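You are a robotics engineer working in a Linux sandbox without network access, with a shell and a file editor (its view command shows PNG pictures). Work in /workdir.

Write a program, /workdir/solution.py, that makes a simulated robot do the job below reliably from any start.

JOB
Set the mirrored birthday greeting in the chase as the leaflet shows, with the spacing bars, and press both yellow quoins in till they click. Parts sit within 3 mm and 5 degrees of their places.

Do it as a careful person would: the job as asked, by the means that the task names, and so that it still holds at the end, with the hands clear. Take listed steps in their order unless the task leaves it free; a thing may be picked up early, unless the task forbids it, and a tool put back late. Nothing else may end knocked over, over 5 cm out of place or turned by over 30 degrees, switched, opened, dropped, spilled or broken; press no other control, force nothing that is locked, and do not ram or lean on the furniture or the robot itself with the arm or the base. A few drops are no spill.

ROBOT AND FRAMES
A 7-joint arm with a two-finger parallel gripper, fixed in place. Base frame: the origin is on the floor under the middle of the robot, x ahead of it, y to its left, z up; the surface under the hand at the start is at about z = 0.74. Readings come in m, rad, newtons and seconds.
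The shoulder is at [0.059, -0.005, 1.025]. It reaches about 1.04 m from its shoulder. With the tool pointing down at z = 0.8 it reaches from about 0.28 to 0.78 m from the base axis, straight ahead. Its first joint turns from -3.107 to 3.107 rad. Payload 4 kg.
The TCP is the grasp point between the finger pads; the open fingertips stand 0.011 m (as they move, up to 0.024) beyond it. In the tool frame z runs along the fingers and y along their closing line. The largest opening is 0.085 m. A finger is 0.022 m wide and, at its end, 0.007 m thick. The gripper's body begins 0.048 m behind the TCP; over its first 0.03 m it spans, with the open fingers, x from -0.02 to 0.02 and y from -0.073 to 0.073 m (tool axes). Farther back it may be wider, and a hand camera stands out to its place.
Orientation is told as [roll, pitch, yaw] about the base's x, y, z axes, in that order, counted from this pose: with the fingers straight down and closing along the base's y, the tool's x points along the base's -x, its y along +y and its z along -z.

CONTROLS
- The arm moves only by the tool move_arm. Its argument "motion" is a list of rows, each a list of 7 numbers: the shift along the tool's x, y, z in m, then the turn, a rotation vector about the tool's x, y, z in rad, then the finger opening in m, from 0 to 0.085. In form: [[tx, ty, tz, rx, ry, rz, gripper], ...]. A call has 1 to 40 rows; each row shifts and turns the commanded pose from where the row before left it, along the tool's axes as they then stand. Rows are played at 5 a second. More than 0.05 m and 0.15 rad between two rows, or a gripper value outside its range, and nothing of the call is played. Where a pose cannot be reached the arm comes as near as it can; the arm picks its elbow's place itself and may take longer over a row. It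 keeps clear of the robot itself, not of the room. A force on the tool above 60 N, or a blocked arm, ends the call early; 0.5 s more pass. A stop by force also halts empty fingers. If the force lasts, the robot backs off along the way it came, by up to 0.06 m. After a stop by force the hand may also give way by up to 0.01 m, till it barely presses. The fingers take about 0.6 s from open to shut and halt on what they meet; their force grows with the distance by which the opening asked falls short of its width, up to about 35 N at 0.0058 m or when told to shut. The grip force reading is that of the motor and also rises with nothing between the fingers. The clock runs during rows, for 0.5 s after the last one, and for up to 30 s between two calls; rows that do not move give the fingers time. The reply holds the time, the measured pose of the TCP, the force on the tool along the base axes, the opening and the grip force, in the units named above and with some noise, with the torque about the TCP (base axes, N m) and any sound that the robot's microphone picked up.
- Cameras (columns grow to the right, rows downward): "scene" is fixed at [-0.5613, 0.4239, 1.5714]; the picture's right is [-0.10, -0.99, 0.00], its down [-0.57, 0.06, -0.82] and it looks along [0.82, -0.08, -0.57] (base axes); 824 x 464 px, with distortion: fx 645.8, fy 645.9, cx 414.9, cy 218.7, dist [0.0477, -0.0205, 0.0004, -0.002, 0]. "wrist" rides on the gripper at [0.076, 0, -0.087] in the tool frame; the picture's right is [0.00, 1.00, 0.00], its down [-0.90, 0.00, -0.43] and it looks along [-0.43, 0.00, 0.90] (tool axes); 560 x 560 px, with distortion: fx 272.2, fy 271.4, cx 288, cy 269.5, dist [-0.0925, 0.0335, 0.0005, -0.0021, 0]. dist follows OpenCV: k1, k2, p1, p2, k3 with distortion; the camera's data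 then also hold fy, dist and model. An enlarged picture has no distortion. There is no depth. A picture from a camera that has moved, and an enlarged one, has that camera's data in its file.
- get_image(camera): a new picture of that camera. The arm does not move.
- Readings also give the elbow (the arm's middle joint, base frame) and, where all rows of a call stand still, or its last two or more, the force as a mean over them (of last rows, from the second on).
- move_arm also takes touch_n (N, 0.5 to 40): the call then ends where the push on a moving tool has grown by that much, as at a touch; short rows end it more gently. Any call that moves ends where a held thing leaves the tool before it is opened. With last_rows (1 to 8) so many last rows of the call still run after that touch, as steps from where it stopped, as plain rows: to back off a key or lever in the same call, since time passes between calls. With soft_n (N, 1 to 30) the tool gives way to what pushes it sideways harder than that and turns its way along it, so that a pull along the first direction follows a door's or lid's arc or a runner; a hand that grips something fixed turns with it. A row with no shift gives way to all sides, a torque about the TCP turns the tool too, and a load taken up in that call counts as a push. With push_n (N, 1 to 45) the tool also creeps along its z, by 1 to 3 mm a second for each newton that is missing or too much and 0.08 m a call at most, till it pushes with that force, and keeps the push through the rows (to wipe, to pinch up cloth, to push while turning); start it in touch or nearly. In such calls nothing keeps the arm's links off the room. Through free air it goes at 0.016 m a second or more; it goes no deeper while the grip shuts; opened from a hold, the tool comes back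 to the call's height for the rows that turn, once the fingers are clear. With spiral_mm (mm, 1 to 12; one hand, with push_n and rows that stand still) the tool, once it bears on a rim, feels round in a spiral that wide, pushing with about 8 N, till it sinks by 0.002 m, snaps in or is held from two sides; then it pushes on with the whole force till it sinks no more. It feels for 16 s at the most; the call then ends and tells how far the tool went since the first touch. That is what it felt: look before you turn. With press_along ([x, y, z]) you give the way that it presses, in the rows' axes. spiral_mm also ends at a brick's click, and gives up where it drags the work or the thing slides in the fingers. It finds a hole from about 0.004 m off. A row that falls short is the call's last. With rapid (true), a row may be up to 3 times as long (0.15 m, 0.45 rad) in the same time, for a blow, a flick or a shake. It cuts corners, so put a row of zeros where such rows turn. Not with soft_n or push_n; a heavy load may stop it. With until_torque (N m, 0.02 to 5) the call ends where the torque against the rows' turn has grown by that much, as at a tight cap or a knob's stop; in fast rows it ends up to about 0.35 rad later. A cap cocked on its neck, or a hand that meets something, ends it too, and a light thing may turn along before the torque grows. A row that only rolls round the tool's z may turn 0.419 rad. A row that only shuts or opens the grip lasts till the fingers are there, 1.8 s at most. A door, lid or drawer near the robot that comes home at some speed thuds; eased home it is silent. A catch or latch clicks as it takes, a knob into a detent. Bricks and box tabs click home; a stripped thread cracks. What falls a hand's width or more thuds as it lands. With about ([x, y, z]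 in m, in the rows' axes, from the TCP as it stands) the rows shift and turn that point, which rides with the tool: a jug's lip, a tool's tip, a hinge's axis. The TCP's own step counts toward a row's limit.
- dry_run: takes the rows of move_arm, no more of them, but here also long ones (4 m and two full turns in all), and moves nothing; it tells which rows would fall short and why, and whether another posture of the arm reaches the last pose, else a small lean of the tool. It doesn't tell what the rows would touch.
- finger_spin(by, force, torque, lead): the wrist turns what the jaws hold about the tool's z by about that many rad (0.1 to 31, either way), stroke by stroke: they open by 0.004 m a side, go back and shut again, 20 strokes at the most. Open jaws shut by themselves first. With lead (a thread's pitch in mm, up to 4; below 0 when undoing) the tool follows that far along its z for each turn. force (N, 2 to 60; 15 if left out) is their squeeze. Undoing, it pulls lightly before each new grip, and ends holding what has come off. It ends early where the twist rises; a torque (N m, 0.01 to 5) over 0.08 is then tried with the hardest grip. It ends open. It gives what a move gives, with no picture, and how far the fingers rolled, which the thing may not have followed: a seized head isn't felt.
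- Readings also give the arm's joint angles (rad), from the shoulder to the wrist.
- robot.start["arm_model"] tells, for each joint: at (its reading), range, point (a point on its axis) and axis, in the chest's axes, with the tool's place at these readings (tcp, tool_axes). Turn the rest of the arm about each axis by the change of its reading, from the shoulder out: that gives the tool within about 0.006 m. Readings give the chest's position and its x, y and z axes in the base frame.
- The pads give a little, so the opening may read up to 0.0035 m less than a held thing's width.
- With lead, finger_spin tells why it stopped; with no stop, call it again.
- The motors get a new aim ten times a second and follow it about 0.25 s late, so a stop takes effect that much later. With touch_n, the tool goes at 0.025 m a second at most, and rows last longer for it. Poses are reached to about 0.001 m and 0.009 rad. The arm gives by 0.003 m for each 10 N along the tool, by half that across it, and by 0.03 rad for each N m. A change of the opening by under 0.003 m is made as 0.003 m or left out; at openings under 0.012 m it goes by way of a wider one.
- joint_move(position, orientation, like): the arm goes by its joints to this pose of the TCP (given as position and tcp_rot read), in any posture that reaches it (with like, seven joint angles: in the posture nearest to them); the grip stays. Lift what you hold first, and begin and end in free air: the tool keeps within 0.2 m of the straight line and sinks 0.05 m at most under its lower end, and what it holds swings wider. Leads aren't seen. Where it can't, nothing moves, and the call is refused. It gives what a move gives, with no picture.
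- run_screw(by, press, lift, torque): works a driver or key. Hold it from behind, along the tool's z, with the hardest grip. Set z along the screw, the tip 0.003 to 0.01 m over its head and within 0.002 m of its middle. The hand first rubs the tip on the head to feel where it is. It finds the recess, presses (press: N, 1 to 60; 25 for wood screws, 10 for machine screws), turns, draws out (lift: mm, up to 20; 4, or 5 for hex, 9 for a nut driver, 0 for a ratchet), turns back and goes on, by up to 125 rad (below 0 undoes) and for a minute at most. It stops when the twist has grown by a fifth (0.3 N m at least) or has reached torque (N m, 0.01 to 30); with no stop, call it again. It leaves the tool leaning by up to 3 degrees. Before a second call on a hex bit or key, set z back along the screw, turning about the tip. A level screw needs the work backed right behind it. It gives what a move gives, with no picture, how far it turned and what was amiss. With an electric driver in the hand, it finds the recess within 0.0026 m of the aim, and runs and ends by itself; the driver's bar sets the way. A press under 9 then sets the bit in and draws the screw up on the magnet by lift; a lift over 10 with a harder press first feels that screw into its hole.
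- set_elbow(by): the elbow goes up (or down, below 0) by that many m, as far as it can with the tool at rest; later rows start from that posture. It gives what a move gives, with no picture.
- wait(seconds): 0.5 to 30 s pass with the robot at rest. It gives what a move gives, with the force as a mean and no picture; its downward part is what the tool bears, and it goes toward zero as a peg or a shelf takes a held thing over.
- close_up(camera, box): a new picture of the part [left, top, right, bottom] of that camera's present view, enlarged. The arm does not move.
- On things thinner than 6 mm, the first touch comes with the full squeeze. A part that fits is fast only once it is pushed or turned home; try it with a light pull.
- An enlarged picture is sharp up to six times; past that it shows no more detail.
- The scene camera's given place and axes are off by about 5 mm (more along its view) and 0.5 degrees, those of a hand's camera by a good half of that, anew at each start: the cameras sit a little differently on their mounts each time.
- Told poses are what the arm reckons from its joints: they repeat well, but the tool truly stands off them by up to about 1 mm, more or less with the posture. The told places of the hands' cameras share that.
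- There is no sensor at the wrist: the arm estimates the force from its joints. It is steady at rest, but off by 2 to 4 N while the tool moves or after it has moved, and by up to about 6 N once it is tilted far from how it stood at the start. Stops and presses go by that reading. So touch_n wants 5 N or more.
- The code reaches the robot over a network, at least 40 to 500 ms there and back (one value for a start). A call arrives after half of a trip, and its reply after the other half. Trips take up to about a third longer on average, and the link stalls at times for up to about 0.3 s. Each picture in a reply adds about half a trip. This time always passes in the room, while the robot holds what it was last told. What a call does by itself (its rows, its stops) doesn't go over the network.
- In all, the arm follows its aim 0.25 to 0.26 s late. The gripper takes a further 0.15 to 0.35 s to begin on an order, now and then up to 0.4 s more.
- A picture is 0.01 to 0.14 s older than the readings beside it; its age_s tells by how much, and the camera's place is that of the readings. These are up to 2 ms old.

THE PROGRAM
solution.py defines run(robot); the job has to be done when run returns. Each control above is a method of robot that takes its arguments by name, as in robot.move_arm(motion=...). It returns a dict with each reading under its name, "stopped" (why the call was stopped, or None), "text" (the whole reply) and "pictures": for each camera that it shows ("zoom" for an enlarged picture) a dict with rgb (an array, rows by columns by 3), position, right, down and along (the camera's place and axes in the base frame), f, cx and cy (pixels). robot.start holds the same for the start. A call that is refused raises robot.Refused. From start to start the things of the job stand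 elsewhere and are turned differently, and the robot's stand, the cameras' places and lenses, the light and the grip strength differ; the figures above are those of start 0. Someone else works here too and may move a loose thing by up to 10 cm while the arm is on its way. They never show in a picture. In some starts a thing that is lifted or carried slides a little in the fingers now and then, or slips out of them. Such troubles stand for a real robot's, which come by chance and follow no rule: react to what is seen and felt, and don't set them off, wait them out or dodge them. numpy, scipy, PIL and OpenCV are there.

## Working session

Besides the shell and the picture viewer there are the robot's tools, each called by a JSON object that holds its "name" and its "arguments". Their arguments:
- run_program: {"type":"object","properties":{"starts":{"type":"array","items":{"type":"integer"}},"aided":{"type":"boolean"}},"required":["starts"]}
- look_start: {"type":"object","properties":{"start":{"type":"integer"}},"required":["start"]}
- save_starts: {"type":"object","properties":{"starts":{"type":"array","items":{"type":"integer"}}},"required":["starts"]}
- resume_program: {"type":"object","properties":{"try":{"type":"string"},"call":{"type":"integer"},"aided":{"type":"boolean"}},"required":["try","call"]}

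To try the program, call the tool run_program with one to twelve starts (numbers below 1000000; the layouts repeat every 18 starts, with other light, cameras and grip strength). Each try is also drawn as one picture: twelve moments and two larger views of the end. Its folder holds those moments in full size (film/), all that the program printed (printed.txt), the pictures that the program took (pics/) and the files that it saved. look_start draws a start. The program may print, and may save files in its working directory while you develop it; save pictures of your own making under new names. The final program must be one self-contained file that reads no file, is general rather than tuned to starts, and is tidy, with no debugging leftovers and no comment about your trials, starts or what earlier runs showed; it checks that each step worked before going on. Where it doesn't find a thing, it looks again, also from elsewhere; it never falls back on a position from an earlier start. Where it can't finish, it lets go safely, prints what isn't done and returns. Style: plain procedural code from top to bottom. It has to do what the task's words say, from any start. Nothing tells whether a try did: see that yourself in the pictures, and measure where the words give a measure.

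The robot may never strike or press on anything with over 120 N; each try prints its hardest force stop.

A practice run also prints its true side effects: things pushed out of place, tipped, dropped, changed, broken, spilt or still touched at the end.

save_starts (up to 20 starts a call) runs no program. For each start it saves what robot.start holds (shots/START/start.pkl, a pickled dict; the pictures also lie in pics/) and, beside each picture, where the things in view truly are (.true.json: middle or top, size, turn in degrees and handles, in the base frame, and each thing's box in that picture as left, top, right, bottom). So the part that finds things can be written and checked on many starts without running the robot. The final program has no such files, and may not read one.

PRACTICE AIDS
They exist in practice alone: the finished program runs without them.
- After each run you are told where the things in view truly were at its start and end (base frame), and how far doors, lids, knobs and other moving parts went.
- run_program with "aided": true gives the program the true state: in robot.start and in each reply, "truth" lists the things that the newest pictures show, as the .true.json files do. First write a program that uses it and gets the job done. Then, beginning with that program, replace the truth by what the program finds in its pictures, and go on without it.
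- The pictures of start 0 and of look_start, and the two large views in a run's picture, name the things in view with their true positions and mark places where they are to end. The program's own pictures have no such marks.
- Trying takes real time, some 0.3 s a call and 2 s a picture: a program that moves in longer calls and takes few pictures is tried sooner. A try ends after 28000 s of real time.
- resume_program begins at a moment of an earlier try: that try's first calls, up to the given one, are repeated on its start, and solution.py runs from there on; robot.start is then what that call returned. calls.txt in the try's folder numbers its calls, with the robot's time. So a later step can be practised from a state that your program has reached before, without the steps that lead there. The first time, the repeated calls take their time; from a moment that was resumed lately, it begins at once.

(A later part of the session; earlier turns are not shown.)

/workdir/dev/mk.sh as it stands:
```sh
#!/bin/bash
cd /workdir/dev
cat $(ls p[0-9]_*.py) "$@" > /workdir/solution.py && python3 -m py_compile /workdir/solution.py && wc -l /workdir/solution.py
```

```bash
cd /workdir/dev && cat p0_head.py p4_arm.py p5_look.py
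```

```text
"""Sets the mirrored greeting "HAPPY BIRTHDAY" in the printer's chase and locks it with the quoins.

Lengths are in metres unless marked MM.  A pose is (R, p): axes as columns and a position, in the base
frame.  A box is (R, centre, half sizes).  The frame of the chase has its origin in the middle of the
chase, z up and the yellow marks on the -y wall; every part has those same axes when it is in place.
"""
from functools import lru_cache
from itertools import combinations, product, takewhile

import cv2
import numpy as np
from scipy.spatial.transform import Rotation

MM = 0.001
X, Y, UP = LEVEL = np.eye(3)
S = {}  # what is known about the robot and the table


# ---------------------------------------------------------------- geometry

def turn(vector):
    return cv2.Rodrigues(np.asarray(vector, float))[0]


def turn_vector(R):
    return Rotation.from_matrix(R).as_rotvec()


def about_z(angle):
    return turn(angle * UP)


def dot(a, b):
    return np.einsum("...i,...i", a, b)


def norm(v):
    return np.sqrt(dot(v, v))


def unit(v):
    return v / np.maximum(norm(v), 1e-12)[..., None]


def wrap(angle):
    return (angle + np.pi) % (2 * np.pi) - np.pi


def ramp(value, zero, one):
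    return np.minimum(np.maximum((value - zero) / (one - zero), 0), 1)


def turn_between(a, b):
    axis = np.cross(a, b)
    return turn(unit(axis) * np.arctan2(norm(axis), a @ b))


def joined(outer, inner):
    return outer[0] @ inner[0], outer[1] + outer[0] @ inner[1]


def inverse(pose):
    return pose[0].T, -pose[1] @ pose[0]


def shifted(pose, shift):
    return pose[0], pose[1] + shift


def box_between(pose, low, high):
    low, high = np.minimum(low, high), np.maximum(low, high)
    return pose[0], pose[1] + pose[0] @ (low + high) / 2, (high - low) / 2


def stacked(boxes):
    return [np.array(column) for column in zip(*boxes)]


def gaps(boxes, others):
    """Table of the distances between two lists of boxes, by separating axes; below 0 they overlap."""
    (A, a, half_a), (B, b, half_b) = stacked(boxes), stacked(others)
    between = b[None] - a[:, None]
    table = np.maximum(
        (abs(between @ A) - half_a[:, None]).max(-1) - norm(half_b)[None],
        (abs(between.swapaxes(0, 1) @ B) - half_b[:, None]).max(-1).T - norm(half_a)[:, None])
    i, j = np.nonzero(table < 0.03)
    rows_a, rows_b = A[i].swapaxes(1, 2), B[j].swapaxes(1, 2)
    crossed = np.cross(rows_a[:, :, None], rows_b[:, None]).reshape(-1, 9, 3)
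    axes = np.concatenate([rows_a, rows_b, unit(crossed + 1e-6 * rows_a[:, :1])], axis=1)
    table[i, j] = (abs(axes @ between[i, j, :, None]) - abs(axes @ A[i]) @ half_a[i, :, None]
                   - abs(axes @ B[j]) @ half_b[j, :, None]).max((1, 2), initial=-1.0)
    return table


def hidden(points, eye, boxes):
    """Which points lie behind one of the boxes, seen from the eye."""
    R, centre, half = stacked(boxes)
    start = np.einsum("bi,bij->jb", eye - centre, R)[..., None]
    rays = R.transpose(2, 0, 1) @ (points - eye).T + 1e-12
    a, b = (-half.T[..., None] - start) / rays, (half.T[..., None] - start) / rays
    enter, leave = np.minimum(a, b).max(0), np.maximum(a, b).min(0)
    return ((enter < leave) & (leave > 0) & (enter < 1 - 1.5 * MM / norm(points - eye))).any(0)


def corners_of(box):
    return box[1] + np.array(list(product((-1, 1), repeat=3))) * box[2] @ box[0].T


def bottom(box):
    return box[1][2] - abs(box[0][2]) @ box[2]


# ---------------------------------------------------------------- the kit, as the leaflet shows it

def bowl(x, top, bottom, depth):
    t = np.linspace(0, np.pi, 9)
    return list(zip(x - depth * np.sin(t), (top + bottom + (top - bottom) * np.cos(t)) / 2))


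def counter(stem, x, top, bottom, depth):
    return [(stem, top), *bowl(x, top, bottom, depth), (stem, bottom)]


def both_halves(half):
    return half + [(-x, y) for x, y in half[::-1]]


def oblong(x0, x1, y0, y1):
    return [(x0, y0), (x1, y0), (x1, y1), (x0, y1)]


# Width of the block, outline of the raised letter and its holes, in mm.
TYPE = {
    "*": (30, both_halves([(0, 12.8), (3.4, 3.7), (13.1, 3.3), (5.5, -2.8), (8.1, -12.2), (0, -6.8)])),
    "H": (24, both_halves([(5.2, 3), (5.2, 15), (10.25, 15), (10.25, -15), (5.2, -15), (5.2, -2)])),
    "A": (27, both_halves([(3, 15), (11.75, -15), (7, -15), (4.6, -7.4)]), both_halves([(0, 9.8), (3.4, -2.7)])),
    "Y": (26, both_halves([(0, 2.4), (6.1, 15), (11.25, 15), (2.5, -2.6), (2.5, -15)])),
    "T": (20, both_halves([(8.25, 15), (8.25, 10.2), (2.05, 10.2), (2.05, -15)])),
    "I": (12, oblong(-3.25, 3.25, -15, 15)),
    "D": (25, counter(10.75, 1.2, 15, -15, 11.9), counter(5.9, 1.2, 10.2, -10.2, 6.6)),
    "P": (21, [(8.75, -15), *counter(8.75, -0.8, 15, -4.4, 8)[:-1], (4.3, -4.4), (4.3, -15)],
          counter(4.3, -0.8, 10.1, 0.4, 3.5)),
    "R": (23, [(9.75, -15), *counter(9.75, -0.8, 15, -3.8, 7.7)[:8], (-3.9, -2.8), (-9.75, -15), (-4.8, -15),
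               (0.3, -3.8), (5.4, -3.8), (5.4, -15)], counter(5.4, -0.8, 10.1, 1, 3.3)),
    "B": (22, [*counter(9.25, -1.2, 15, -1.2, 6.9)[:8], (-4.8, 0.8), *counter(9.25, -1.5, 2.2, -15, 7.75)[3:]],
          counter(4.8, -0.6, 10.4, 2.7, 3.2), counter(4.8, -1.2, -1.7, -10.4, 3.7)),
}
ROWS = ("*HAPPY*", "BIRTHDAY")
INSIDE = np.array([98.5, 57.6]) * MM  # half the opening of the chase
FLOOR = 6 * MM                        # its floor, over the table
WALL = 20 * MM                        # top of its walls, over the table
MAT = 9 * MM                          # top of the mats, over the table
RIM, CREASE, MARK, TOP = range(4)     # edges: against the background, within one colour, round a marking, of a top
QUARTER_TURNS = [np.round(R) for R in Rotation.create_group("O").as_matrix()]


def edge_points(a, b):
    count = int(np.clip(round(norm(b - a) / (3 * MM)), 1, 14))
    return a + (np.arange(count)[:, None] + 0.7) / (count + 0.4) * (b - a)


def box_edges(half):
    edges = []
    for along in range(3):
        i, j = (along + 1) % 3, (along + 2) % 3
        for a, b in product((LEVEL[i], -LEVEL[i]), (LEVEL[j], -LEVEL[j])):
            ends = (a + b - LEVEL[along]) * half, (a + b + LEVEL[along]) * half
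            edges += [(p, LEVEL[along], [2 * half[j] * a, 2 * half[i] * b], a + b, RIM) for p in edge_points(*ends)]
    return edges


def top_edges(polygon, height, sort, outward):
    corners = np.c_[polygon, np.full(len(polygon), height)]
    following = np.roll(corners, -1, axis=0)
    sense = (-1 if outward else 1) * np.sign(np.cross(corners, following)[:, 2].sum())
    return [(p, unit(b - a), [UP, UP], sense * np.cross(UP, unit(b - a)), sort)
            for a, b in zip(corners, following) if norm(b - a) > MM for p in edge_points(a, b)]


def face_spots(half, faces):
    """Points spread over faces of a box, and the normals there."""
    ticks = [np.linspace(MM - h, h - MM, int(np.clip(h / MM, 4, 18))) for h in half]
    return stacked((spot, side * LEVEL[axis]) for axis, side in faces
                   for spot in product(*ticks[:axis], [side * half[axis]], *ticks[axis + 1:]))


def on_stamp(points):
    return 128 + 5 * points[..., :2] / MM


def make_shape(size, colour, marks=(), holes=(), lines=(), relief=0.0, either_way=False, shiny=False):
    """A box of one colour with markings on its top.  A shiny one shows its top only: its sides mirror the table."""
    half = np.array(size) * MM / 2
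    marks, holes, lines = ([np.array(polygon) * MM for polygon in polygons] for polygons in (marks, holes, lines))
    edges = top_edges(oblong(-1, 1, -1, 1) * half[:2], half[2], TOP, True) if shiny else box_edges(half)
    for polygons, sort, outward in ((marks, MARK, False), (holes, MARK, True), (lines, CREASE, False)):
        edges += [edge for polygon in polygons for edge in top_edges(polygon, half[2], sort, outward)]
    same = [R for R in QUARTER_TURNS if np.allclose(abs(R) @ half, half)
            and (R[2, 2] > 0 or not (marks or shiny)) and (R[0, 0] > 0 or not marks or either_way)]
    turns = [LEVEL]
    for R in [] if shiny or lines else QUARTER_TURNS:
        if not any(np.allclose(R @ twin, other) for twin in same for other in turns):
            turns.append(R)
    stamp = np.zeros((256, 256), np.float32)
    cv2.fillPoly(stamp, [np.int32(16 * on_stamp(polygon)) for polygon in marks + holes], 1, shift=4)
    shape = dict(zip(("points", "along", "faces", "away", "sort"), stacked(edges)))
    shape.update(zip(("spots", "normals"), face_spots(half, [(2, 1)] if shiny else product(range(3), (-1, 1)))))
    return dict(shape, half=half, colour=colour, drawn=marks + holes + lines, relief=relief * MM, same=same,
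                turns=turns, stamp=cv2.GaussianBlur(stamp, (0, 0), 2))


SHAPES = {letter: make_shape((width, 36, 21), "wood", [outer], holes, relief=2, either_way=letter == "I")
          for letter, (width, outer, *holes) in TYPE.items()}
SHAPES["brown bar"] = make_shape((179, 12, 14), "brown")
SHAPES["red bar"] = make_shape((16, 84, 14), "red")
SHAPES["silver bar"] = make_shape((195, 14, 14), "grey", shiny=True)
SHAPES["quoin"] = make_shape((48, 16, 17), "yellow", [oblong(-19, 19, -1.1, 1.1)], either_way=True)
SHAPES["chase"] = make_shape((225, 143.2, 20), "grey", [oblong(20, 72, -68.1, -61.1), oblong(-72, -20, -68.1, -61.1)],
                             lines=[oblong(-98.5, 98.5, -57.6, 57.6)], relief=0.8)
KIT = [*"".join(ROWS), "brown bar", "red bar", "silver bar", "quoin", "quoin"]


def name_of(kind):
    return "star block" if kind == "*" else f"letter {kind}" if kind in TYPE else kind


def body(kind, pose, raised=True):
    half = SHAPES[kind]["half"]
    return box_between(pose, -half, half + raised * SHAPES[kind]["relief"] * UP)


def chase_boxes(pose):
    half = SHAPES["chase"]["half"]
    boxes = [box_between(pose, -half, [*half[:2], FLOOR - half[2]])]
    for side in (-1, 1):
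        boxes.append(box_between(pose, [side * INSIDE[0], -half[1], -half[2]], half * [side, 1, 1]))
        boxes.append(box_between(pose, [-half[0], side * INSIDE[1], -half[2]], half * [1, side, 1]))
    return boxes


# ---------------------------------------------------------------- the hand

DOWN = np.diag([-1.0, 1.0, -1.0])  # tool axes at roll = pitch = yaw = 0
CAMERA_AT = np.array([0.076, 0.0, -0.087])
CAMERA_AXES = np.array([[0, -0.903, -0.43], [1, 0, 0], [0, -0.43, 0.903]])  # right, down and along, as columns
OPEN = 0.085
PAD = 7 * MM


def fingertip(opening):
    """How far the fingertips stand beyond the TCP."""
    return np.sqrt(0.0575 ** 2 - (opening / 2 - 0.0057) ** 2) - 0.033


def finger_boxes(pose, opening):
    """The two pads first, then the brackets and links behind them."""
    tip, inner = fingertip(opening), opening / 2
    pieces = ((0.011, 0.0, PAD, 0.0, 0.038), (0.011, PAD, 0.012, 0.006, 0.02), (0.013, PAD, 0.02, 0.02, 0.04),
              (0.02, 0.0, 0.03, 0.04, 0.07))
    return [box_between(pose, [-wide, side * (inner + y0), tip - z1], [wide, side * (inner + y1), tip - z0])
            for wide, y0, y1, z0, z1 in pieces for side in (-1, 1)]


def hand_boxes(pose, opening):
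    return finger_boxes(pose, opening) + [
        box_between(pose, [-0.02, -0.073, -0.078], [0.02, 0.073, -0.048]),
        box_between(pose, [-0.042, -0.062, -0.13], [0.042, 0.062, -0.078]),
        box_between(pose, [-0.047, -0.047, -0.35], [0.047, 0.047, -0.13]),
        box_between(pose, [0.04, -0.048, -0.13], [0.102, 0.048, -0.076])]


# ---------------------------------------------------------------- moving the arm

SHOULDER = np.array([0.06, 0.0, 1.025])
UPPER_ARM, FOREARM, HAND = 0.4208, 0.3143, 0.3095
CLEAR = 0.05  # the hand and its load travel this far over the table


def call(control, **arguments):
    reply = S["reply"] = getattr(S["robot"], control)(**arguments)
    S["tool"] = S["aim"] = tool_pose(reply)
    if "snap" in str(reply.get("heard")):
        S["clicks"].append(S["tool"][1])
    if S["held"] and reply["width"] < S["held"]["width"] - 6 * MM:
        lose_load()
    return reply


def lose_load():
    """Notes that the load has left the fingers, and where it is likely to lie now."""
    kind, (R, centre) = S["held"]["kind"], joined(S["tool"], S["held"]["pose"])
    print(f"The {name_of(kind)} slipped out of the fingers.")
    S["things"].append({"kind": kind, "pose": (R, centre * [1, 1, 0] + (S["table"] + 0.017) * UP), "merit": SURE})
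    S["held"] = None


def tool_pose(reply):
    return Rotation.from_euler("xyz", reply["tcp_rot"]).as_matrix() @ DOWN, np.array(reply["position"], float)


def tool_axes(heading, lean=(0, 0, 0)):
    return turn(lean) @ about_z(heading) @ DOWN


def heading_of(R):
    q = Rotation.from_matrix(R @ DOWN).as_quat()
    return wrap(2 * np.arctan2(q[2], q[3]))


def lean_of(R):
    return turn_vector(R @ DOWN @ about_z(-heading_of(R)))


def outward(point):
    return unit((point - SHOULDER) * [1, 1, 0])


def bearing(point):
    return np.arctan2(*outward(point)[1::-1])


def wrist_turn(pose, slack=0.0):
    """The angle of the last joint at a pose of the tool, with the elbow up; None if the pose is out of reach."""
    wrist = pose[1] - HAND * pose[0][:, 2] - SHOULDER
    distance, toward = norm(wrist), unit(wrist)
    if distance > 0.727 - slack or norm(wrist[:2]) < 0.22 + slack or distance < 0.3 + slack:
        return None
    along = (UPPER_ARM ** 2 - FOREARM ** 2 + distance ** 2) / (2 * distance)
    forearm = unit(wrist - along * toward - np.sqrt(UPPER_ARM ** 2 - along ** 2) * unit(UP - toward[2] * toward))
    hinge = np.cross(forearm, pose[0][:, 2])
    if not -0.33 + 5 * slack < forearm @ pose[0][:, 2] < 0.96 - 2 * slack or hinge @ np.cross(UP, toward) < 0:
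        return None
    return np.arctan2(hinge @ pose[0][:, 0], -hinge @ pose[0][:, 1])


def awkwardness(pose):
    """A cost that grows as the last joint nears its stop; None if the pose is out of reach."""
    angle = wrist_turn(pose, 0.008)
    return None if angle is None else 0.03 * abs(angle) + 0.4 * ramp(abs(angle), 2.6, 3.1)


def line(start, end, step=0.033, angle=0.14, laps=0):
    """Poses at most a row apart, after the start and up to the end; laps adds full turns about the vertical."""
    heading, leans = heading_of(start[0]), (lean_of(start[0]), lean_of(end[0]))
    swing = wrap(heading_of(end[0]) - heading) + 2 * np.pi * laps
    count = np.ceil(max(1, norm(end[1] - start[1]) / step, (abs(swing) + norm(leans[1] - leans[0])) / angle))
    return [(tool_axes(heading + t * swing, leans[0] + t * (leans[1] - leans[0])), start[1] + t * (end[1] - start[1]))
            for t in np.arange(1, count + 1) / count]


def play(poses, rest=0, **options):
    """Runs the tool through poses.  False if it was stopped, fell short or lost its load."""
    poses, held = list(poses) + [poses[-1]] * rest, S["held"]
    for first in range(0, len(poses), 40):
        batch = poses[first:first + 40]
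        rows = [[*map(float, (q - p) @ R), *map(float, turn_vector(R.T @ Q)), float(S["opening"])]
                for (R, p), (Q, q) in zip([S["aim"]] + batch, batch)]
        stopped = call("move_arm", motion=rows, **options)["stopped"]
        if stopped or S["held"] is not held or not is_at(batch[-1], 0.01, 0.05):
            return False
        (R, p), (Q, q) = batch[-1], S["tool"]  # rows start from the pose last asked for; the reading only tempers that
        S["aim"] = turn(0.3 * turn_vector(Q @ R.T)) @ R, p + 0.3 * (q - p)
    return True


def is_at(pose, distance, angle):
    return norm(S["tool"][1] - pose[1]) < distance and norm(turn_vector(S["tool"][0].T @ pose[0])) < angle


def move(pose, step=0.033, **options):
    return play(line(S["tool"], pose, step), **options)


def set_fingers(opening):
    S["opening"] = np.clip(opening, 0, OPEN)
    play([S["aim"]], rest=2)
    return S["reply"]["width"]


def clearance(pose, opening, boxes):
    """The least room between the hand and some boxes; its body is given more than its fingers."""
    return (gaps(hand_boxes(pose, opening), boxes).min(1) - 4 * MM * (np.arange(12) > 7)).min()


def moving_boxes(pose):
    held = S["held"]
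    if held:
        return hand_boxes(pose, held["width"]) + [body(held["kind"], joined(pose, held["pose"]))]
    return hand_boxes(pose, S["opening"])


def lifted(pose):
    """The pose, raised till the hand and its load pass over everything that lies on the table."""
    lowest = min(centre[2] - abs(R[2]) @ half for R, centre, half in moving_boxes(pose))
    return shifted(pose, max(0.0, S["table"] + CLEAR - lowest) * UP)


def is_passable(pose, slack=0.0):
    return wrist_turn(pose, slack) is not None and (
        not S["tall"] or gaps(moving_boxes(pose), S["tall"]).min() > 4 * MM + slack)


def best_line(start, end, last_joint):
    """The line between two poses that keeps the last joint best within its range, and that joint's final angle."""
    options = []
    for laps in (0, -1, 1):
        poses = line(start, end, laps=laps)
        angles = [wrist_turn(pose) for pose in poses]
        track = np.unwrap([last_joint] + [angle for angle in angles if angle is not None])
        options.append((max(abs(track[-1]) - 3.05, 0) + 0.05 * abs(track[-1] - track[0]), poses, track[-1]))
    return min(options, key=lambda option: option[0])[1:]


def route(goal):
    """Poses that lead up from the tool, across to the goal past the leaflet, and down to it; None if there are none."""
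    start, end = lifted(S["tool"]), lifted(goal)
    for pull in (0.0, 0.06, 0.14, 0.24):
        corners = [shifted(pose, -pull * outward(pose[1]) * ramp(norm((pose[1] - SHOULDER)[:2]), 0.25, 0.5))
                   for pose in (start, end)]
        if pull == 0.24:
            corners = [(tool_axes(heading_of(R)), SHOULDER + 0.45 * outward(p) + 0.05 * UP) for R, p in (start, end)]
        across, last_joint = [start], S["reply"]["joint angles"][6]
        for corner in corners * bool(pull) + [end]:
            poses, last_joint = best_line(across[-1], corner, last_joint)
            across += [lifted(pose) for pose in poses]
        if all(is_passable(pose) for pose in across[1:-1]):
            return line(S["tool"], start, 0.015) + across + line(end, goal, 0.02)
    return None


def travel(goal, rest=0):
    poses, held = route(goal), S["held"]
    if poses is None or not play(poses, rest):
        return False
    _, shoulder, swivel, *_ = S["reply"]["joint angles"]
    if abs(np.sin(swivel) * np.sin(shoulder)) > 0.25:
        call("set_elbow", by=0.3)
    return S["held"] is held


def rise():
    """Draws the hand up between the planes of its pads, till it is clear of the things on the table."""
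    return move(shifted(S["tool"], (lifted(S["tool"])[1] - S["tool"][1])[2] * way_up(S["tool"])), 0.008)


def way_up(pose):
    """The steepest direction along the pads, of a length that gains one unit of height."""
    way = UP - pose[0][2, 1] * pose[0][:, 1]
    return way / way[2]


def reach_down(pose, opening):
    """Brings the empty fingers to a pose from above.  False, with the hand drawn back, if they meet something."""
    S["opening"] = opening
    above = shifted(pose, (S["table"] + 0.036 - min(map(bottom, finger_boxes(pose, opening)))) * way_up(pose))
    if above[1][2] < pose[1][2] + 0.012:
        above = shifted(pose, 0.012 * way_up(pose))
    if not travel(above):
        return False
    if abs(S["reply"]["width"] - opening) > MM:
        set_fingers(opening)
    if move(pose, 3 * MM, touch_n=7):
        return True
    rise()
    return False


# ---------------------------------------------------------------- looking round

def snap(points):
    """An enlarged picture from the hand's camera that frames the points."""
    lens = S["lens"]
    local = (np.array(points) - S["tool"][1]) @ S["tool"][0] - CAMERA_AT
    matrix = np.array([[lens["f"], 0, lens["cx"]], [0, lens["f"], lens["cy"]], [0, 0, 1]])
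    pixels = cv2.projectPoints(local @ CAMERA_AXES, np.zeros(3), np.zeros(3), matrix, lens.get("dist"))[0][:, 0]
    size = min(lens["rgb"].shape[:2])
    pixels = np.clip(pixels, 0, size)
    half = max(size / 12, np.ptp(pixels, axis=0).max() / 2)
    middle = np.clip((pixels.min(0) + pixels.max(0)) / 2, half, size - half)
    reply = S["robot"].close_up(camera="wrist", box=[int(round(edge)) for edge in (*middle - half, *middle + half)])
    return view_of(reply["pictures"]["zoom"], finger_boxes(S["tool"], S["held"]["width"] if S["held"] else S["reply"]["width"]))


def viewpoint(target, distance, heading, side, ahead=0.12, lean=0.0):
    """A pose of the tool whose camera has the target in view, from one side; it leans as far as reach asks for."""
    axis = np.cross(outward(target), UP)
    for more in sorted(np.arange(-0.5, 0.85, 0.1), key=abs):
        for flip in (1, -1):
            R = tool_axes(heading + np.pi * (flip < 0), (lean + more) * axis)
            pose = R, target - R @ (distance * np.array([-ahead, flip * side, 1]) + CAMERA_AT)
            if is_passable(pose, 0.01) and lifted(pose)[1][2] < pose[1][2] + 0.01:
                return lifted(pose)
    return None


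def look(target, span, distance, stations):
    """Pictures of a square round the target, one from each station: the heading and offsets of a viewpoint."""
    views, S["opening"] = [], OPEN
    for station in stations:
        pose = viewpoint(target, distance, *station)
        if pose and travel(pose, rest=2):
            views.append(snap([target + sign * axis * span / 2 for axis in pose[0].T[:2] for sign in (-1, 1)]))
    return views


def pair(heading, side):
    return [(heading, -side), (heading, side)]


def overview():
    """Finds the mats, the leaflet and, roughly, the chase in a sweep of wide pictures."""
    views = []
    for reach in (0.62, 0.5):
        for angle in np.linspace(-1.0, 1.45, 8)[::1 - 2 * bool(views)]:
            target = SHOULDER * X + reach * about_z(angle)[0] * [1, -1, 0] + S["table"] * UP
            views += look(target, 1.2, 0.48, [(angle + np.pi, 0.0, 0.0, 0.4)])
        S["white"] = np.median([table_tint(view) for view in views], axis=0)
        leaflet, S["mats"] = find_leaflet(views), find_mats(views, 0.4 * X + 0.1 * Y, 1.9)
        S["tall"] = [leaflet] if leaflet else []
        if leaflet and len(S["mats"]) == 2:
            return views
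    return views if S["mats"] else []


def find_chase(views, middle, span):
    """The pose of the chase in a square, or None."""
    maps = [colour_map(view, "grey", []) for view in views]
    poses = [fit("chase", pose, views, (8, 6, *WIDE), LYING)
             for pose in level_poses("chase", views, maps, middle, span, [S["table"]])]
    merits = [match("chase", pose, views) for pose in poses]
    return poses[np.argmax(merits)] if max(merits, default=0) > 0.15 else None


def gauge():
    """Sets the camera's mounting right by the empty chase, and takes the height of the table by touch."""
    middle, base = S["chase"][1], bearing(S["chase"][1])
    views = look(middle, 0.28, 0.27, pair(base - 1.2, 0.4) + [(base + np.pi, 0.0, 0.12, 0.5)] + pair(base + 1.2, 0.4))
    if len(views) < 3:
        return False
    S["chase"] = calibrate(S["chase"], views, (10, 8, 6, 5, 4, 3, 2, 1.4, 1, 1), stiffness([0.02] * 3 + [1e-4, 1e-4, 1]))
    if match("chase", S["chase"], views) < 0.5:
        return False
    heading = work_heading()
    for spin in (np.pi, 0):
        views += look(S["chase"][1], 0.26, 0.17, pair(heading + spin, 0.3))
    S["opening"] = 0.03
    floor = S["chase"][1] + (FLOOR - SHAPES["chase"]["half"][2]) * UP
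    touching = tool_axes(heading), floor + fingertip(S["opening"]) * UP
    if not travel(shifted(touching, 0.012 * UP)):
        return False
    if move(shifted(touching, -0.012 * UP), MM, touch_n=6):
        return False
    S["table"] = S["tool"][1][2] - fingertip(S["reply"]["width"]) - FLOOR
    move(shifted(touching, 0.02 * UP))
    centre = S["chase"][1] * [1, 1, 0] + (S["table"] + SHAPES["chase"]["half"][2]) * UP
    S["chase"] = calibrate((S["chase"][0], centre), views, (3, 2, 1.4, 1, 1, 0.7, 0.7), LYING)
    S["mats"] = [(R, centre * [1, 1, 0] + (S["table"] + MAT / 2) * UP, half) for R, centre, half in S["mats"]]
    return match("chase", S["chase"], views) > 0.5


def work_heading():
    """The heading of the tool along the rows that suits the arm and keeps the camera off the leaflet."""
    R, centre = S["chase"]
    options = []
    for heading in np.arctan2(R[1, 0], R[0, 0]) + np.array([0, np.pi]):
        poses = [(tool_axes(heading), centre + R @ [*corner, 0.025]) for corner in oblong(-0.09, 0.09, -0.05, 0.05)]
        costs = [awkwardness(pose) if is_passable(pose, 0.008) else 2 for pose in poses]
        options.append((sum(costs), heading))
    return min(options)[1]
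```

```bash
cd /workdir/dev && cat p6_things.py p7_grip.py
```

```text
# ---------------------------------------------------------------- keeping track of the parts

def fixtures():
    return chase_boxes(S["chase"]) + S["mats"]


def obstacles(point, distance, apart=None):
    """The table and the boxes of all else near a point, apart from one thing."""
    table = LEVEL, (S["table"] - 0.1) * UP, np.array([2, 2, 0.1])
    others = bodies(thing for thing in S["things"] if thing is not apart)
    return [table] + near(fixtures() + S["tall"] + others, point, distance)


def in_chase(pose):
    return joined(inverse(S["chase"]), pose)


def is_over_chase(point):
    return all(abs((point - S["chase"][1]) @ S["chase"][0])[:2] < SHAPES["chase"]["half"][:2])


def follow_chase(pose):
    """Takes a new pose of the chase; what lies in it goes along."""
    change = joined(pose, inverse(S["chase"]))
    for thing in S["things"]:
        if is_over_chase(thing["pose"][1]):
            thing["pose"] = joined(change, thing["pose"])
    S["chase"] = pose


def laid_flat(kind, pose, level):
    R, centre = pose
    upward = np.argmax(abs(R[2]))
    return (turn_between(R[:, upward] * np.sign(R[2, upward]), UP) @ R,
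            centre * [1, 1, 0] + (level + SHAPES[kind]["half"][upward]) * UP)


def refitted(thing, views):
    """A thing as new views show it.  In the chase it most likely lies flat on the floor."""
    kind, pose = thing["kind"], thing["pose"]
    boxes = fixtures() + bodies(other for other in S["things"] if other is not thing)
    free = appraised(kind, pose, views, WIDE, boxes)
    if is_over_chase(pose[1]):
        flat = best_of(appraised(kind, laid_flat(kind, start, S["table"] + FLOOR), views, NEAR, boxes, LYING)
                       for start in (pose, free["pose"]))
        if flat["merit"] > max(free["merit"] - 0.08, 0.4):
            return dict(flat, merit=flat["merit"] + 0.2)
    return reconsidered(free, KIT, views, boxes) if free["merit"] > 0.1 else free


def revise(views, middle, span):
    """Brings the list of things up to date with some views of a square."""
    kept, again = [], []
    for thing in S["things"]:
        centre = thing["pose"][1]
        seen = (len(views) > 1 and in_view(thing["kind"], thing["pose"], views) > 0.7
                and abs(centre - middle)[:2].max() < span / 2 and is_over_chase(centre) <= is_over_chase(middle))
        (again if seen else kept).append(refitted(thing, views) if seen else thing)
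    if len(views) > 1:
        known = kept + list(filter(is_sure, again))
        kinds = [kind for kind in KIT if "bar" not in kind
                 or not any(thing["kind"] == kind and thing["merit"] > 0.4 for thing in known)]
        levels = [FLOOR, FLOOR + 0.023] if is_over_chase(middle) else [0, MAT]
        again += search(kinds, views, middle, span, S["table"] + np.array(levels), fixtures(), bodies(known))
    S["things"] = kept + without_clashes(again, fixtures() + S["tall"] + bodies(kept))


def scan(middle, span):
    base = bearing(middle)
    stations = pair(base - np.pi / 2, 0.3) * int(span > 0.4) + pair(base + np.pi, 0.3)[::-1]
    revise(look(middle, span, 0.9 * span, stations), middle, span)


def examine(lead):
    """Looks closely at where a thing should be, from more sides while its face is in doubt.  Gives what lies there."""
    (R, centre), shape = lead["pose"], SHAPES[lead["kind"]]
    along = R[:, int(lead["kind"] == "red bar")]
    heading = bearing(centre) + np.pi + wrap(2 * (np.arctan2(along[1], along[0]) - bearing(centre))) / 2
    span, views = 0.1 + 2 * shape["half"].max(), []
    for stations in (pair(heading, 0.42), pair(heading + np.pi / 2, 0.7), pair(heading, 0.8)):
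        views += look(centre, span, 0.1 + 0.62 * span, stations)
        revise(views, centre, span)
        there = [thing for thing in S["things"]
                 if SHAPES[thing["kind"]]["colour"] == shape["colour"] and norm(thing["pose"][1] - centre) < span / 5]
        if not there:
            scan(centre, span + 0.2)
            return None
        thing = min(there, key=lambda thing: norm(thing["pose"][1] - centre))
        facing = [unit(view["pose"][1] - centre) @ thing["pose"][0][:, 2] for view in views]
        if len(views) > 1 and is_sure(thing) and (max(facing) > 0.45 or "bar" in thing["kind"]):
            return thing
    return thing if len(views) > 1 and thing["merit"] > 0.35 else None


def search_areas():
    """Squares that cover the table round the mats and the chase: wide ones first, then closer ones."""
    middles, close = [mat[1] for mat in S["mats"]] + [S["chase"][1]], []
    for shift in sorted(product((-0.18, 0, 0.18), (-0.18, 0, 0.18), [0]), key=lambda shift: norm(np.array(shift))):
        close += [middle + shift for middle in middles if not near(S["tall"], middle + shift, MM)
                  and all(norm(middle + shift - other) > 0.12 for other in close)]
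    return [(middle, 0.56) for middle in middles[:-1]] + [(middle, 0.3) for middle in close]


def find(kind):
    """A part of this kind that isn't set yet, just seen from close by; None if it is nowhere to be found."""
    examined = []
    for area in [None] + search_areas():
        if area:
            scan(*area)
        for _ in KIT:
            leads = [thing for thing in loose_things() if all(norm(thing["pose"][1] - point) > 8 * MM for point in examined)
                     and (thing["kind"] == kind or thing["kind"] in TYPE and kind in TYPE and thing["merit"] < 0.68)]
            if not leads:
                break
            lead = max(leads, key=lambda thing: thing["merit"] * (1 if thing["kind"] == kind else -1))
            examined.append(lead["pose"][1])
            thing = examine(lead)
            if thing and thing["kind"] == kind:
                return thing
    return None


def inspect_chase():
    """Measures the chase and what lies in it.  False if the chase isn't to be found."""
    for _ in range(3):
        middle, boxes = S["chase"][1], bodies(S["things"])
        views = look(middle, 0.27, 0.25, pair(work_heading(), 0.3))
        pose = fit("chase", S["chase"], views, WIDE, LYING, boxes)
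        if len(views) > 1 and match("chase", pose, views, boxes) > 0.45:
            follow_chase(pose)
            before, count = list(S["things"]), sum(map(bool, holders()))
            revise(views, pose[1], 0.27)
            if sum(map(bool, holders())) < count:
                S["things"] = before
                revise(views + look(pose[1], 0.27, 0.25, pair(work_heading() + np.pi, 0.3)), pose[1], 0.27)
            return True
        follow_chase(find_chase(look(middle, 0.5, 0.45, pair(bearing(middle) + np.pi, 0.3)), middle, 0.5) or S["chase"])
    return False


# ---------------------------------------------------------------- taking a part and laying it aside

def either_way(*values):
    return [0] + [sign * value for value in values for sign in (1, -1)]


def turns_left(kind, R):
    """How many quarter turns a part is from lying the right way up."""
    return round(1 - max(R[2] @ twin[:, 2] for twin in SHAPES[kind]["same"]))


def grips(kind, pose):
    """Ways to hold a part, the most natural first: a cost, the pose of the tool, and the load that it then has."""
    half, upward, found = SHAPES[kind]["half"], np.argmax(abs(pose[0][2])), []
    top = np.sign(pose[0][2, upward]) * LEVEL[upward]
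    for across, sign, pitch in product(range(3), (1, -1), either_way(0.26, 0.52, 0.79, 1.05)):
        if across == upward or half[across] > 0.03:
            continue
        along, width, y = 3 - upward - across, 2 * half[across], sign * LEVEL[across]
        z = turn(pitch * y) @ -top
        axes = np.c_[np.cross(y, z), y, z]
        for offset, depth in product(either_way(0.004, 0.02, 0.038), np.array([10, 8, 6.5, 5, 3, 1.5, 0, -1.4]) * MM):
            tip, bite = (half[upward] - depth) * top + offset * LEVEL[along], depth + 0.009 * abs(np.sin(pitch))
            if abs(offset) > half[along] - 3 * MM or bite < 4.9 * MM:
                continue
            grip = axes, tip - fingertip(width) * z
            load = inverse(grip)
            end_hidden = "bar" in kind and not 0.018 < load[1][0] + half[along] * np.cos(pitch) < 0.105
            cost = (0.5 * abs(pitch) + (3 if kind == "silver bar" else 0.3) * abs(offset) / half[along]
                    + 60 * max(0.01 - bite, 0) + 0.6 * end_hidden + 0.3 * (width > 0.04))
            found += [(cost + 2 * abs(roll), grip, tip, roll * LEVEL[along],
                       {"kind": kind, "pose": load, "width": width, "askew": abs(roll)})
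                      for roll in either_way(0.15, 0.3, 0.4)]
    for cost, grip, tip, roll, held in sorted(found, key=lambda option: option[0]):
        yield cost, joined(pose, joined((turn(roll), tip - turn(roll) @ tip), grip)), held


def best_grip(thing, use):
    """The pose, opening and load of the best grip on a thing for which use(load) has a plan; None if there is none."""
    boxes, own = obstacles(thing["pose"][1], 0.25, thing), [body(thing["kind"], thing["pose"])]
    least, best = np.inf, None
    for cost, pose, held in grips(thing["kind"], thing["pose"]):
        if cost > least:
            break
        strain = awkwardness(pose)
        if strain is None or wrist_turn(shifted(pose, 0.05 * UP), 3 * MM) is None:
            continue
        shut = clearance(pose, held["width"], boxes)
        if shut < MM:
            continue
        room, opening = max((min(shut, clearance(pose, held["width"] + spare, boxes + own)) + spare / 100,
                             held["width"] + spare) for spare in (0.018, 0.012, 0.006))
        cost += strain + 0.5 * ramp(room, 5 * MM, MM) + 0.3 * sum(
            norm(pose[1] - p) < 8 * MM and norm(turn_vector(R.T @ pose[0])) < 0.1 for R, p in S["missed"])
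        plan = room > MM and cost < least and use(held)
        if plan and cost + plan[0] < least:
            least, best = cost + plan[0], (pose, opening, held)
    return best


def pick(thing, pose, opening, held):
    """Takes a thing and lifts it.  False, with the hand empty, if it wasn't there as expected."""
    if reach_down(pose, opening):
        if -4.5 * MM < set_fingers(0) - held["width"] < 2 * MM + 0.014 * held["askew"]:
            S["things"] = [other for other in S["things"] if other is not thing]
            S["held"] = held
            rise()
            return bool(S["held"])
        set_fingers(opening)
        rise()
    print(f"The grip on the {name_of(held['kind'])} missed.")
    S["missed"].append(pose)
    return False


def check_load():
    """Measures how the load sits in the fingers.  Gives the picture of that, or None if it isn't clear."""
    held, tool = S["held"], S["tool"]
    kind, pose = held["kind"], joined(tool, held["pose"])
    view = snap(corners_of((*pose, SHAPES[kind]["half"] + 0.025)))
    boxes = near(fixtures() + bodies(S["things"]), pose[1], 0.12)
    held_by = stiffness([0.01, 0.001, 0.003, 0.005, 0.15, 0.02], tool[0])
    tip, fits = fingertip(held["width"]) * UP, []
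    for pitch, shift in product(either_way(0.07, 0.2, 0.4), either_way(0.006, 0.012)):
        slid = joined((turn(pitch * Y), tip - turn(pitch * Y) @ tip + shift * X), held["pose"])
        fitted = fit(kind, joined(tool, slid), [view], WIDE if fits else WIDE[4:], held_by, boxes)
        doubt = 0.3 * ramp(roughness(kind, fitted, [view], boxes), 0.2, 0.5) + 0.04 * bool(pitch or shift)
        fits.append((agreement(kind, fitted, [view], boxes) - doubt, fitted))
        if fits[-1][0] > 0.7 and "bar" not in kind:
            break
    merit, pose = max(fits, key=lambda option: option[0])
    if merit < 0.3:
        return None
    held["pose"] = joined(inverse(tool), pose)
    return view


def free_spots(but):
    """Points on the mats with their costs, the freest and handiest first."""
    others, spots = bodies(S["things"]) + S["tall"], []
    for (R, centre, half), x, y in product(S["mats"], *[np.linspace(-1, 1, 7)] * 2):
        point = centre + R @ ((half - [0.03, 0.03, 0]) * [x, y, 1])
        crowding = sum(0.15 * len(near(others, point, distance)) for distance in (0.03, 0.05, 0.08))
        if all(norm(point - other) > 0.04 for other in but):
            spots.append((crowding + 2 * abs(norm((point - SHOULDER)[:2]) - 0.56) + 0.5 * norm(point - S["tool"][1]), point))
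    return sorted(spots, key=lambda spot: spot[0])


def releases(held, turns):
    """Poses over a spot from which a load settles that many quarter turns from the right way up; with their falls.

    A bar can't be turned about its length between the fingers, so it is let go tipped, and topples the rest of the way.
    """
    kind, half, grip = held["kind"], SHAPES[held["kind"]]["half"], inverse(held["pose"])
    table = [(LEVEL, -0.1 * UP, np.array([1, 1, 0.1]))]
    for tip, up in product(either_way(0.75) if "bar" in kind else [0], (*LEVEL, *-LEVEL)):
        flat = turn_between(up, UP) if up[2] >= 0 else turn(np.pi * X)
        R = flat @ turn(tip * LEVEL[np.argmax(half)])
        if turns_left(kind, flat) == turns and abs(flat[2]) @ half < 0.02 and (R @ grip[0])[2, 2] < -0.4:
            lying = R, abs(R[2]) @ half * UP
            room = clearance(joined(lying, grip), held["width"] + (0.003 if tip else 0.008), table)
            if tip or room > MM:
                fall = max(0.5 * MM - room, 0) + 6 * MM * S["topples"] * bool(tip)
                yield shifted(lying, fall * UP), fall


def rest_for(held, turns, spots):
    """A cost, a pose of the tool and a spot for laying a load down that many quarter turns from the right way up."""
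    kind, grip = held["kind"], inverse(held["pose"])
    for (lying, fall), (cost, spot) in product(releases(held, turns), spots[:25]):
        boxes = [box for box in obstacles(spot, 0.25) if box[1][2] + box[2][2] > spot[2] + MM]
        parts = [joined((about_z(step * np.pi / 6), spot), lying) for step in range(12)]
        strains = [(strain + 0.5 * (turns == 1) * (1 + part[0][:, 2] @ outward(spot)), step)
                   for step, part in enumerate(parts) for strain in [awkwardness(joined(part, grip))] if strain is not None]
        for strain, step in sorted(strains):
            pose = joined(parts[step], grip)
            if (wrist_turn(shifted(pose, 0.05 * UP), 5 * MM) is not None and is_on_mat(body(kind, parts[step]))
                    and (not boxes or not overlaps(kind, parts[step], boxes, -8 * MM)
                         and clearance(pose, held["width"] + 0.012, boxes) > 2 * MM)):
                return 0.3 * (cost - spots[0][0]) + strain + 200 * fall, pose, spot
    return None


def is_on_mat(box):
    return any((abs((corners_of(box) - centre) @ R)[:, :2] < half[:2] - 4 * MM).all() for R, centre, half in S["mats"])


def let_go(level):
    """Opens the fingers as far as there is room, so that the load settles on a level, and draws them up."""
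    held, S["held"] = S["held"], None
    pose = joined(S["tool"], held["pose"])
    boxes = obstacles(pose[1], 0.15)
    spares = [spare for spare in (0.012, 0.007) if clearance(S["tool"], held["width"] + spare, boxes) > 0.5 * MM]
    set_fingers(held["width"] + max(spares, default=0.003))
    S["things"].append({"kind": held["kind"], "pose": laid_flat(held["kind"], pose, level), "merit": SURE})
    S["topples"] += "bar" in held["kind"] and abs(pose[0][2]).max() < 0.85
    rise()


def lay_aside():
    """Lays the load on a free spot of a mat, as nearly the right way up as the grip allows."""
    blocked = []
    while S["held"]:
        check_load()
        spots = free_spots(blocked)
        plan = next(filter(None, (rest_for(S["held"], turns, spots) for turns in range(3))), None)
        if plan and len(blocked) < 4:
            blocked.append(plan[2])
            if not travel(shifted(plan[1], 0.03 * UP)):
                continue
            move(shifted(plan[1], -2.5 * MM * UP), 2 * MM, touch_n=6)
            if S["tool"][1][2] > plan[1][1][2] + 5 * MM:
                rise()
                continue
        else:
            move(shifted(S["tool"], (S["table"] - min(map(bottom, moving_boxes(S["tool"])))) * UP), 2 * MM, touch_n=6)
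        if S["held"]:
            let_go(S["table"] + MAT)


def take(thing, use):
    """Picks a thing up for a use, or else so that it can be laid down better.  None if no grip is free."""
    turns, spots = turns_left(thing["kind"], thing["pose"][0]), free_spots([])
    uses = [use] * bool(use and not turns) + [
        lambda held, left=left: rest_for(held, left, spots) for left in range(max(turns - 1, 0), turns + 1)]
    grip = next(filter(None, (best_grip(thing, use) for use in uses)), None)
    return grip and pick(thing, *grip)
```

```bash
cd /workdir/dev && cat p8_set.py p9_run.py
```

```text
# ---------------------------------------------------------------- setting the forme

# Where a part is lowered into the chase, from its place, to leave room for the fingers; and the step by which
# that spot is varied when the part doesn't go in.  In mm.
ENTRY = {"brown bar": ((-5, -17), (-1, -1)), "red bar": ((1.1, -19), (-0.6, 0)), "silver bar": ((1, -15), (0.8, 0)),
         "quoin": ((0, -0.5), (0, 0.4)), **dict.fromkeys(TYPE, ((-7, -12), (-1.5, -1)))}
# A part that fits closely is led in along one side of its gap: that side, the tilt toward it, and the height
# of the part's leading edge over the floor while it moves up to that side.
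GUIDE = {"red bar": (X, 0.0, 0.0175), "silver bar": (X, 0.07, 0.009), "quoin": (-Y, 0.3, 0.0115)}
SNUG, LOOSE = 0.7 * MM, 2.2 * MM  # how far a part may stay short of its place: at first, and after several pushes


def forme():
    """The parts in the leaflet's order: the middle of each in the chase, and the ways in which it is pushed there."""
    slots = []

    def add(kinds, right, top, ways):
        for kind in kinds:
            half = SHAPES[kind]["half"]
            place = np.array([right * MM, top * MM, FLOOR - SHAPES["chase"]["half"][2]]) + half * [-1, -1, 1]
            slots.append({"kind": kind, "place": place, "ways": ways, "play": SNUG, "steps": 0})
            right -= 2 * half[0] / MM

    add(ROWS[0], 98.5, 57.6, (Y, X))
    add(["brown bar"], 98.5, 21.6, (Y, X))
    add(ROWS[1], 98.5, 9.6, (Y, X))
    add(["red bar"], -81.6, 57.6, (Y,))
    add(["silver bar"], 97.5, -26.4, (Y,))
    add(["quoin"], 70, -41.1, (X, -X))
    add(["quoin"], -22, -41.1, (X, -X))
    return slots


def offsets(thing, slot):
    """How far the corners of a thing are from those of a place, in the axes of the chase."""
    (R, centre), shape = in_chase(thing["pose"]), SHAPES[slot["kind"]]
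    twins = shape["same"] + [about_z(np.pi)] * (slot["kind"] == "H")
    R = max((R @ twin for twin in twins), key=np.trace)
    return corners_of((R, centre, shape["half"])) - corners_of((LEVEL, slot["place"], shape["half"]))


def holders():
    """For each place, the part that lies flat at it or at its entry; None where there is none."""
    found = []
    for slot in S["slots"]:
        options = [(abs(off).max(), index) for index, thing in enumerate(S["things"])
                   if thing["kind"] == slot["kind"] and not any(thing is other for other in found)
                   for off in [offsets(thing, slot)]
                   if (off > [-0.016, -0.028, -0.003]).all() and (off < [0.008, 0.004, 0.003]).all()
                   and np.ptp(off, axis=0).max() < 0.012]
        found.append(S["things"][min(options)[1]] if options else None)
    return found


def loose_things():
    placed = holders()
    return [thing for thing in S["things"] if not any(thing is other for other in placed)]


def way_in(held, seated, drop):
    """Poses of the tool from over the chase down to a drop above the pose that would seat the load on the floor."""
    way, tilt, height = GUIDE.get(held["kind"], (0 * X, 0.0, drop))
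    half, ahead, level = SHAPES[held["kind"]]["half"], S["chase"][0] @ way, shifted(seated, height * UP)
    rim = joined(seated, held["pose"])[1] + abs(half @ way) * ahead + (WALL - FLOOR - half[2]) * UP
    lean = turn(tilt * np.cross(UP, ahead))
    leaning = joined((lean, rim - lean @ rim), level)
    apart = shifted(leaning, -2.5 * MM * ahead)
    return [shifted(apart, (0.027 - height) * UP), apart, leaning, level, shifted(seated, drop * UP)]


def entry_for(slot, held, attempt=0):
    """A cost and the way in for a load at the entry to a place, as deep as the fingers can go; None if there is none."""
    entry, step = np.array(ENTRY[slot["kind"]]) * MM
    middle = slot["place"] + [*(entry + attempt * step), 0]
    boxes, options = obstacles(joined(S["chase"], (LEVEL, middle))[1], 0.2), []
    for twin in SHAPES[slot["kind"]]["same"] if held["askew"] < 0.2 else ():
        seated = joined(S["chase"], joined((twin, middle), inverse(held["pose"])))
        strain = awkwardness(seated) if seated[0][2, 2] < -0.8 else None
        drops = list(takewhile(
            lambda drop: all(clearance(shifted(seated, drop * UP), held["width"] + spare, boxes) > 0.6 * MM for spare in (3 * MM, 0)),
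            np.r_[9.5:5:-0.5, 4.5:0:-1] * MM if strain is not None else ()))
        poses = drops and way_in(held, seated, drops[-1])
        if poses and awkwardness(poses[0]) is not None and clearance(poses[1], held["width"], boxes) > 0:
            lined_up = held is S["held"] and is_at(poses[0], 0.03, 0.6)
            options.append((strain + 50 * drops[-1] - lined_up, poses))
    return min(options, key=lambda option: option[0], default=None)


def line_up(slot, attempt):
    """Brings the load over its entry, by a picture that shows both it and the chase.  Gives the way in, or None."""
    plan = entry_for(slot, S["held"], attempt)
    for _ in range(3):
        view = plan and travel(plan[1][0], rest=1) and check_load()
        if not view:
            return None
        boxes = bodies(S["things"]) + moving_boxes(S["tool"])[-1:]
        chase = fit("chase", S["chase"], [view], NEAR, stiffness([MM, MM, 1e-5, 1e-4, 1e-4, 0.003]), boxes)
        if match("chase", chase, [view], boxes) < 0.25:
            return None
        follow_chase(chase)
        plan = entry_for(slot, S["held"], attempt)
        if plan and is_at(plan[1][0], 5 * MM, 0.05):
            return move(plan[1][0]) and plan[1]
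    return None


def enter(slot):
    """Lowers the load into the chase at the entry to its place and lets go.  False if it doesn't go in."""
    held = S["held"]
    for attempt in either_way(1, 2):
        poses = line_up(slot, attempt)
        if not poses:
            return False
        play([pose for a, b in zip(poses, poses[1:]) if norm(b[1] - a[1]) > 0.1 * MM
              for pose in line(a, b, 2 * MM, 0.04)], touch_n=9)
        if S["held"] and "bar" in held["kind"]:
            check_load()
        if not S["held"]:
            return False
        underside = np.sort(corners_of(body(held["kind"], joined(S["tool"], held["pose"]), False))[:, 2])[:4] - S["table"]
        if underside.max() < WALL - 2 * MM and underside.mean() < WALL - 3 * MM:
            let_go(S["table"] + FLOOR)
            return True
        print(f"The {name_of(held['kind'])} caught on its way in.")
        if not rise():
            return False
    return False


def push_for(thing, slot, way):
    """The opening and first pose of fingers that push a part toward its place, their stroke, and the part's share of it."""
    half, overshoot = SHAPES[slot["kind"]]["half"], 0.8 * MM * (slot["kind"] != "quoin")
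    length, ahead = max((slot["place"] - in_chase(thing["pose"])[1]) @ way, 0), S["chase"][0] @ way
    rear = thing["pose"][1] * [1, 1, 0] - abs(half @ way) * ahead + (S["table"] + FLOOR) * UP
    boxes, own = obstacles(rear, 0.2, thing), [body(thing["kind"], thing["pose"])]
    heading, least, best = work_heading(), np.inf, None
    options = product((0, 0.5, -0.5, 1), (0, 0.055), (0.004, 0.0095, 0.0165), either_way(0.002, 0.004, 0.007), (0, 0.007))
    for cost, spin, opening, height, side, short in sorted(
            (0.2 * abs(spin) + 2 * opening + 15 * height + 25 * abs(side) + 100 * short, spin, opening, height, side, short)
            for spin, opening, height, side, short in options if short + 2 * MM < length or not short):
        R = tool_axes(heading + spin * np.pi)
        edge_on, bite = abs(R[:, 0] @ ahead) > 0.7, 2 * half[2] - height
        front = 0.011 if edge_on else opening / 2 + PAD
        touching = R, rear - front * ahead + side * np.cross(UP, ahead) + (height + fingertip(opening)) * UP
        strain = awkwardness(touching)
        if (cost > least or strain is None or bite < 3 * MM or (opening if edge_on else bite > 5 * MM)
                or clearance(shifted(touching, (length - (short or 1.5 * MM)) * ahead), opening, boxes) < 0.4 * MM):
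            continue
        for gap in np.array([0.6, 1, 1.5, 2.5, 4]) * MM:
            first = shifted(touching, -gap * ahead)
            room = min(clearance(first, opening, boxes), gaps(finger_boxes(first, opening)[:2], own).min())
            total = cost + strain + 0.5 * ramp(room, 2.2 * MM, 0.4 * MM)
            if room > 0.4 * MM and total < least:
                least, best = total, (opening, first, (gap + length - (short or -overshoot)) * ahead, length - short)
    return best


def drag_for(thing, slot, way):
    """The same for closed fingertips that bear on a bar and draw it along, till there is room for a push."""
    length = (slot["place"] - in_chase(thing["pose"])[1]) @ way - 7 * MM
    ahead, top = S["chase"][0] @ way, S["table"] + FLOOR + 2 * SHAPES[slot["kind"]]["half"][2]
    first = tool_axes(work_heading()), thing["pose"][1] * [1, 1, 0] + (top + fingertip(0) + 2 * MM) * UP
    return (0, first, length * ahead, length) if slot["kind"] == "silver bar" and length > MM else None


def shortfall(thing, slot, way):
    return -(offsets(thing, slot) @ way).min()


def push_home(thing, slot):
    """Pushes a part against its neighbours, in each way in which it is short of its place.  False if there is no room."""
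    tried = False
    for way in slot["ways"]:
        if shortfall(thing, slot, way) <= slot["play"]:
            continue
        push = push_for(thing, slot, way)
        plan = push or drag_for(thing, slot, way)
        if not plan:
            continue
        tried, (opening, first, stroke, gain) = True, plan
        if not reach_down(first, opening):
            return True
        if not push:
            move(shifted(first, -6 * MM * UP), MM, touch_n=6)
            first = shifted(S["tool"], -(1.5 + 0.3 * slot["steps"]) * MM * UP)
        last = shifted(first, stroke)
        play([first] + line(first, last, 2 * MM) + [last, last, shifted(last, -1.5 * MM * unit(stroke) * bool(push))])
        rise()
        R, centre = in_chase(thing["pose"])
        thing["pose"] = joined(S["chase"], (max(QUARTER_TURNS, key=lambda Q: np.trace(Q.T @ R)), centre + gain * way))
        if shortfall(thing, slot, way) > LOOSE:
            return True
    slot["play"] = min(slot["play"] + 0.3 * MM, LOOSE) if tried else LOOSE
    return tried


def has_clicked(slot):
    return any(abs(in_chase((LEVEL, point))[1][0] - slot["place"][0]) < 0.04 for point in S["clicks"])


def press(thing, slot):
    """Presses on a quoin, harder and harder, till it clicks."""
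    top = thing["pose"][1] + SHAPES["quoin"]["half"][2] * UP
    if reach_down((tool_axes(work_heading()), top + (fingertip(0) + 1.5 * MM) * UP), 0):
        for force in (15, 30, 45):
            if not has_clicked(slot):
                call("move_arm", motion=[[0.0] * 7] * 10, push_n=force)
        rise()


def is_home(thing, slot):
    return bool(thing) and all(shortfall(thing, slot, way) <= slot["play"] for way in slot["ways"])


def unfinished():
    """The places that are not done, each with the part that lies at it."""
    return [(slot, thing) for slot, thing in zip(S["slots"], holders())
            if not is_home(thing, slot) or slot["kind"] == "quoin" and not has_clicked(slot)]


def neighbours(thing):
    """The loose parts that may be in the way of a grip on a thing, the nearest first."""
    others = [other for other in loose_things() if other is not thing and other["merit"] > 0.4]
    apart = gaps(bodies([thing]), bodies(others))[0] if others else []
    return [others[index] for index in np.argsort(apart) if apart[index] < 0.04]


def fill(slot):
    """Clears a stray part out of the chase, or else fetches the part for a place.  False if there is no way to."""
    strays = [other for other in loose_things() if is_over_chase(other["pose"][1])]
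    thing = examine(strays[0]) if strays else find(slot["kind"])
    if not thing or not any(thing is other for other in loose_things()):
        return bool(strays or thing)
    wanted = thing["kind"] == slot["kind"]
    taken = take(thing, wanted and (lambda held: entry_for(slot, held)))
    if taken and wanted and enter(slot):
        slot["play"] = LOOSE - MM if slot["kind"] == "quoin" else SNUG
    for other in neighbours(thing):
        if taken is None:
            taken = take(other, None)
    lay_aside()
    return taken is not None


# ---------------------------------------------------------------- the job

def get_ready():
    """Brings the elbow up, and finds the chase, the mats, the leaflet and the parts."""
    first = SHOULDER + 0.42 * about_z(-1.0)[:, 0] + 0.1 * UP
    try:
        call("joint_move", position=first.tolist(), orientation=[0.0, 0.0, np.pi - 1.0], like=[-1.0, 0.2, 0, 1.5, 0, 1.4, 0])
    except S["robot"].Refused:
        print("The arm keeps the posture that it has.")
    for span in (0.55, 0.8, 1.1):
        S["mount"] = LEVEL, np.zeros(3)
        views = overview()
        S["chase"] = views and find_chase(views, np.mean([mat[1] for mat in S["mats"]], axis=0), span)
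        if S["chase"] and gauge():
            for mat in S["mats"]:
                scan(mat[1], 0.56)
            return True
    return False


def next_step():
    """Works on the first place that needs it, and looks at the outcome.  False when there is no more to do."""
    for slot, thing in unfinished():
        if slot["steps"] > 14 or not thing and not fill(slot):
            return False
        if thing and not push_home(thing, slot):
            if slot["kind"] != "quoin" or has_clicked(slot):
                continue
            press(thing, slot)
        slot["steps"] += 1
        return inspect_chase()
    return False


def run(robot):
    S.update(robot=robot, reply=robot.start, tool=tool_pose(robot.start), aim=tool_pose(robot.start),
             lens=robot.start["pictures"]["wrist"], opening=OPEN, held=None, table=0.74, tall=[], things=[],
             slots=forme(), missed=[], clicks=[], topples=0)
    if not get_ready():
        print("Not done: the chase and the mats were not found, so nothing is set.")
        return
    while next_step():
        pass
    rise()
    left = ", ".join(name_of(slot["kind"]) for slot, _ in unfinished())
    print(f"Not done: {left}." if left else "The forme is set and both quoins have clicked.")
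```

```bash
cd /workdir/dev && ./mk.sh dbg.py
```

```text
1783 /workdir/solution.py
```

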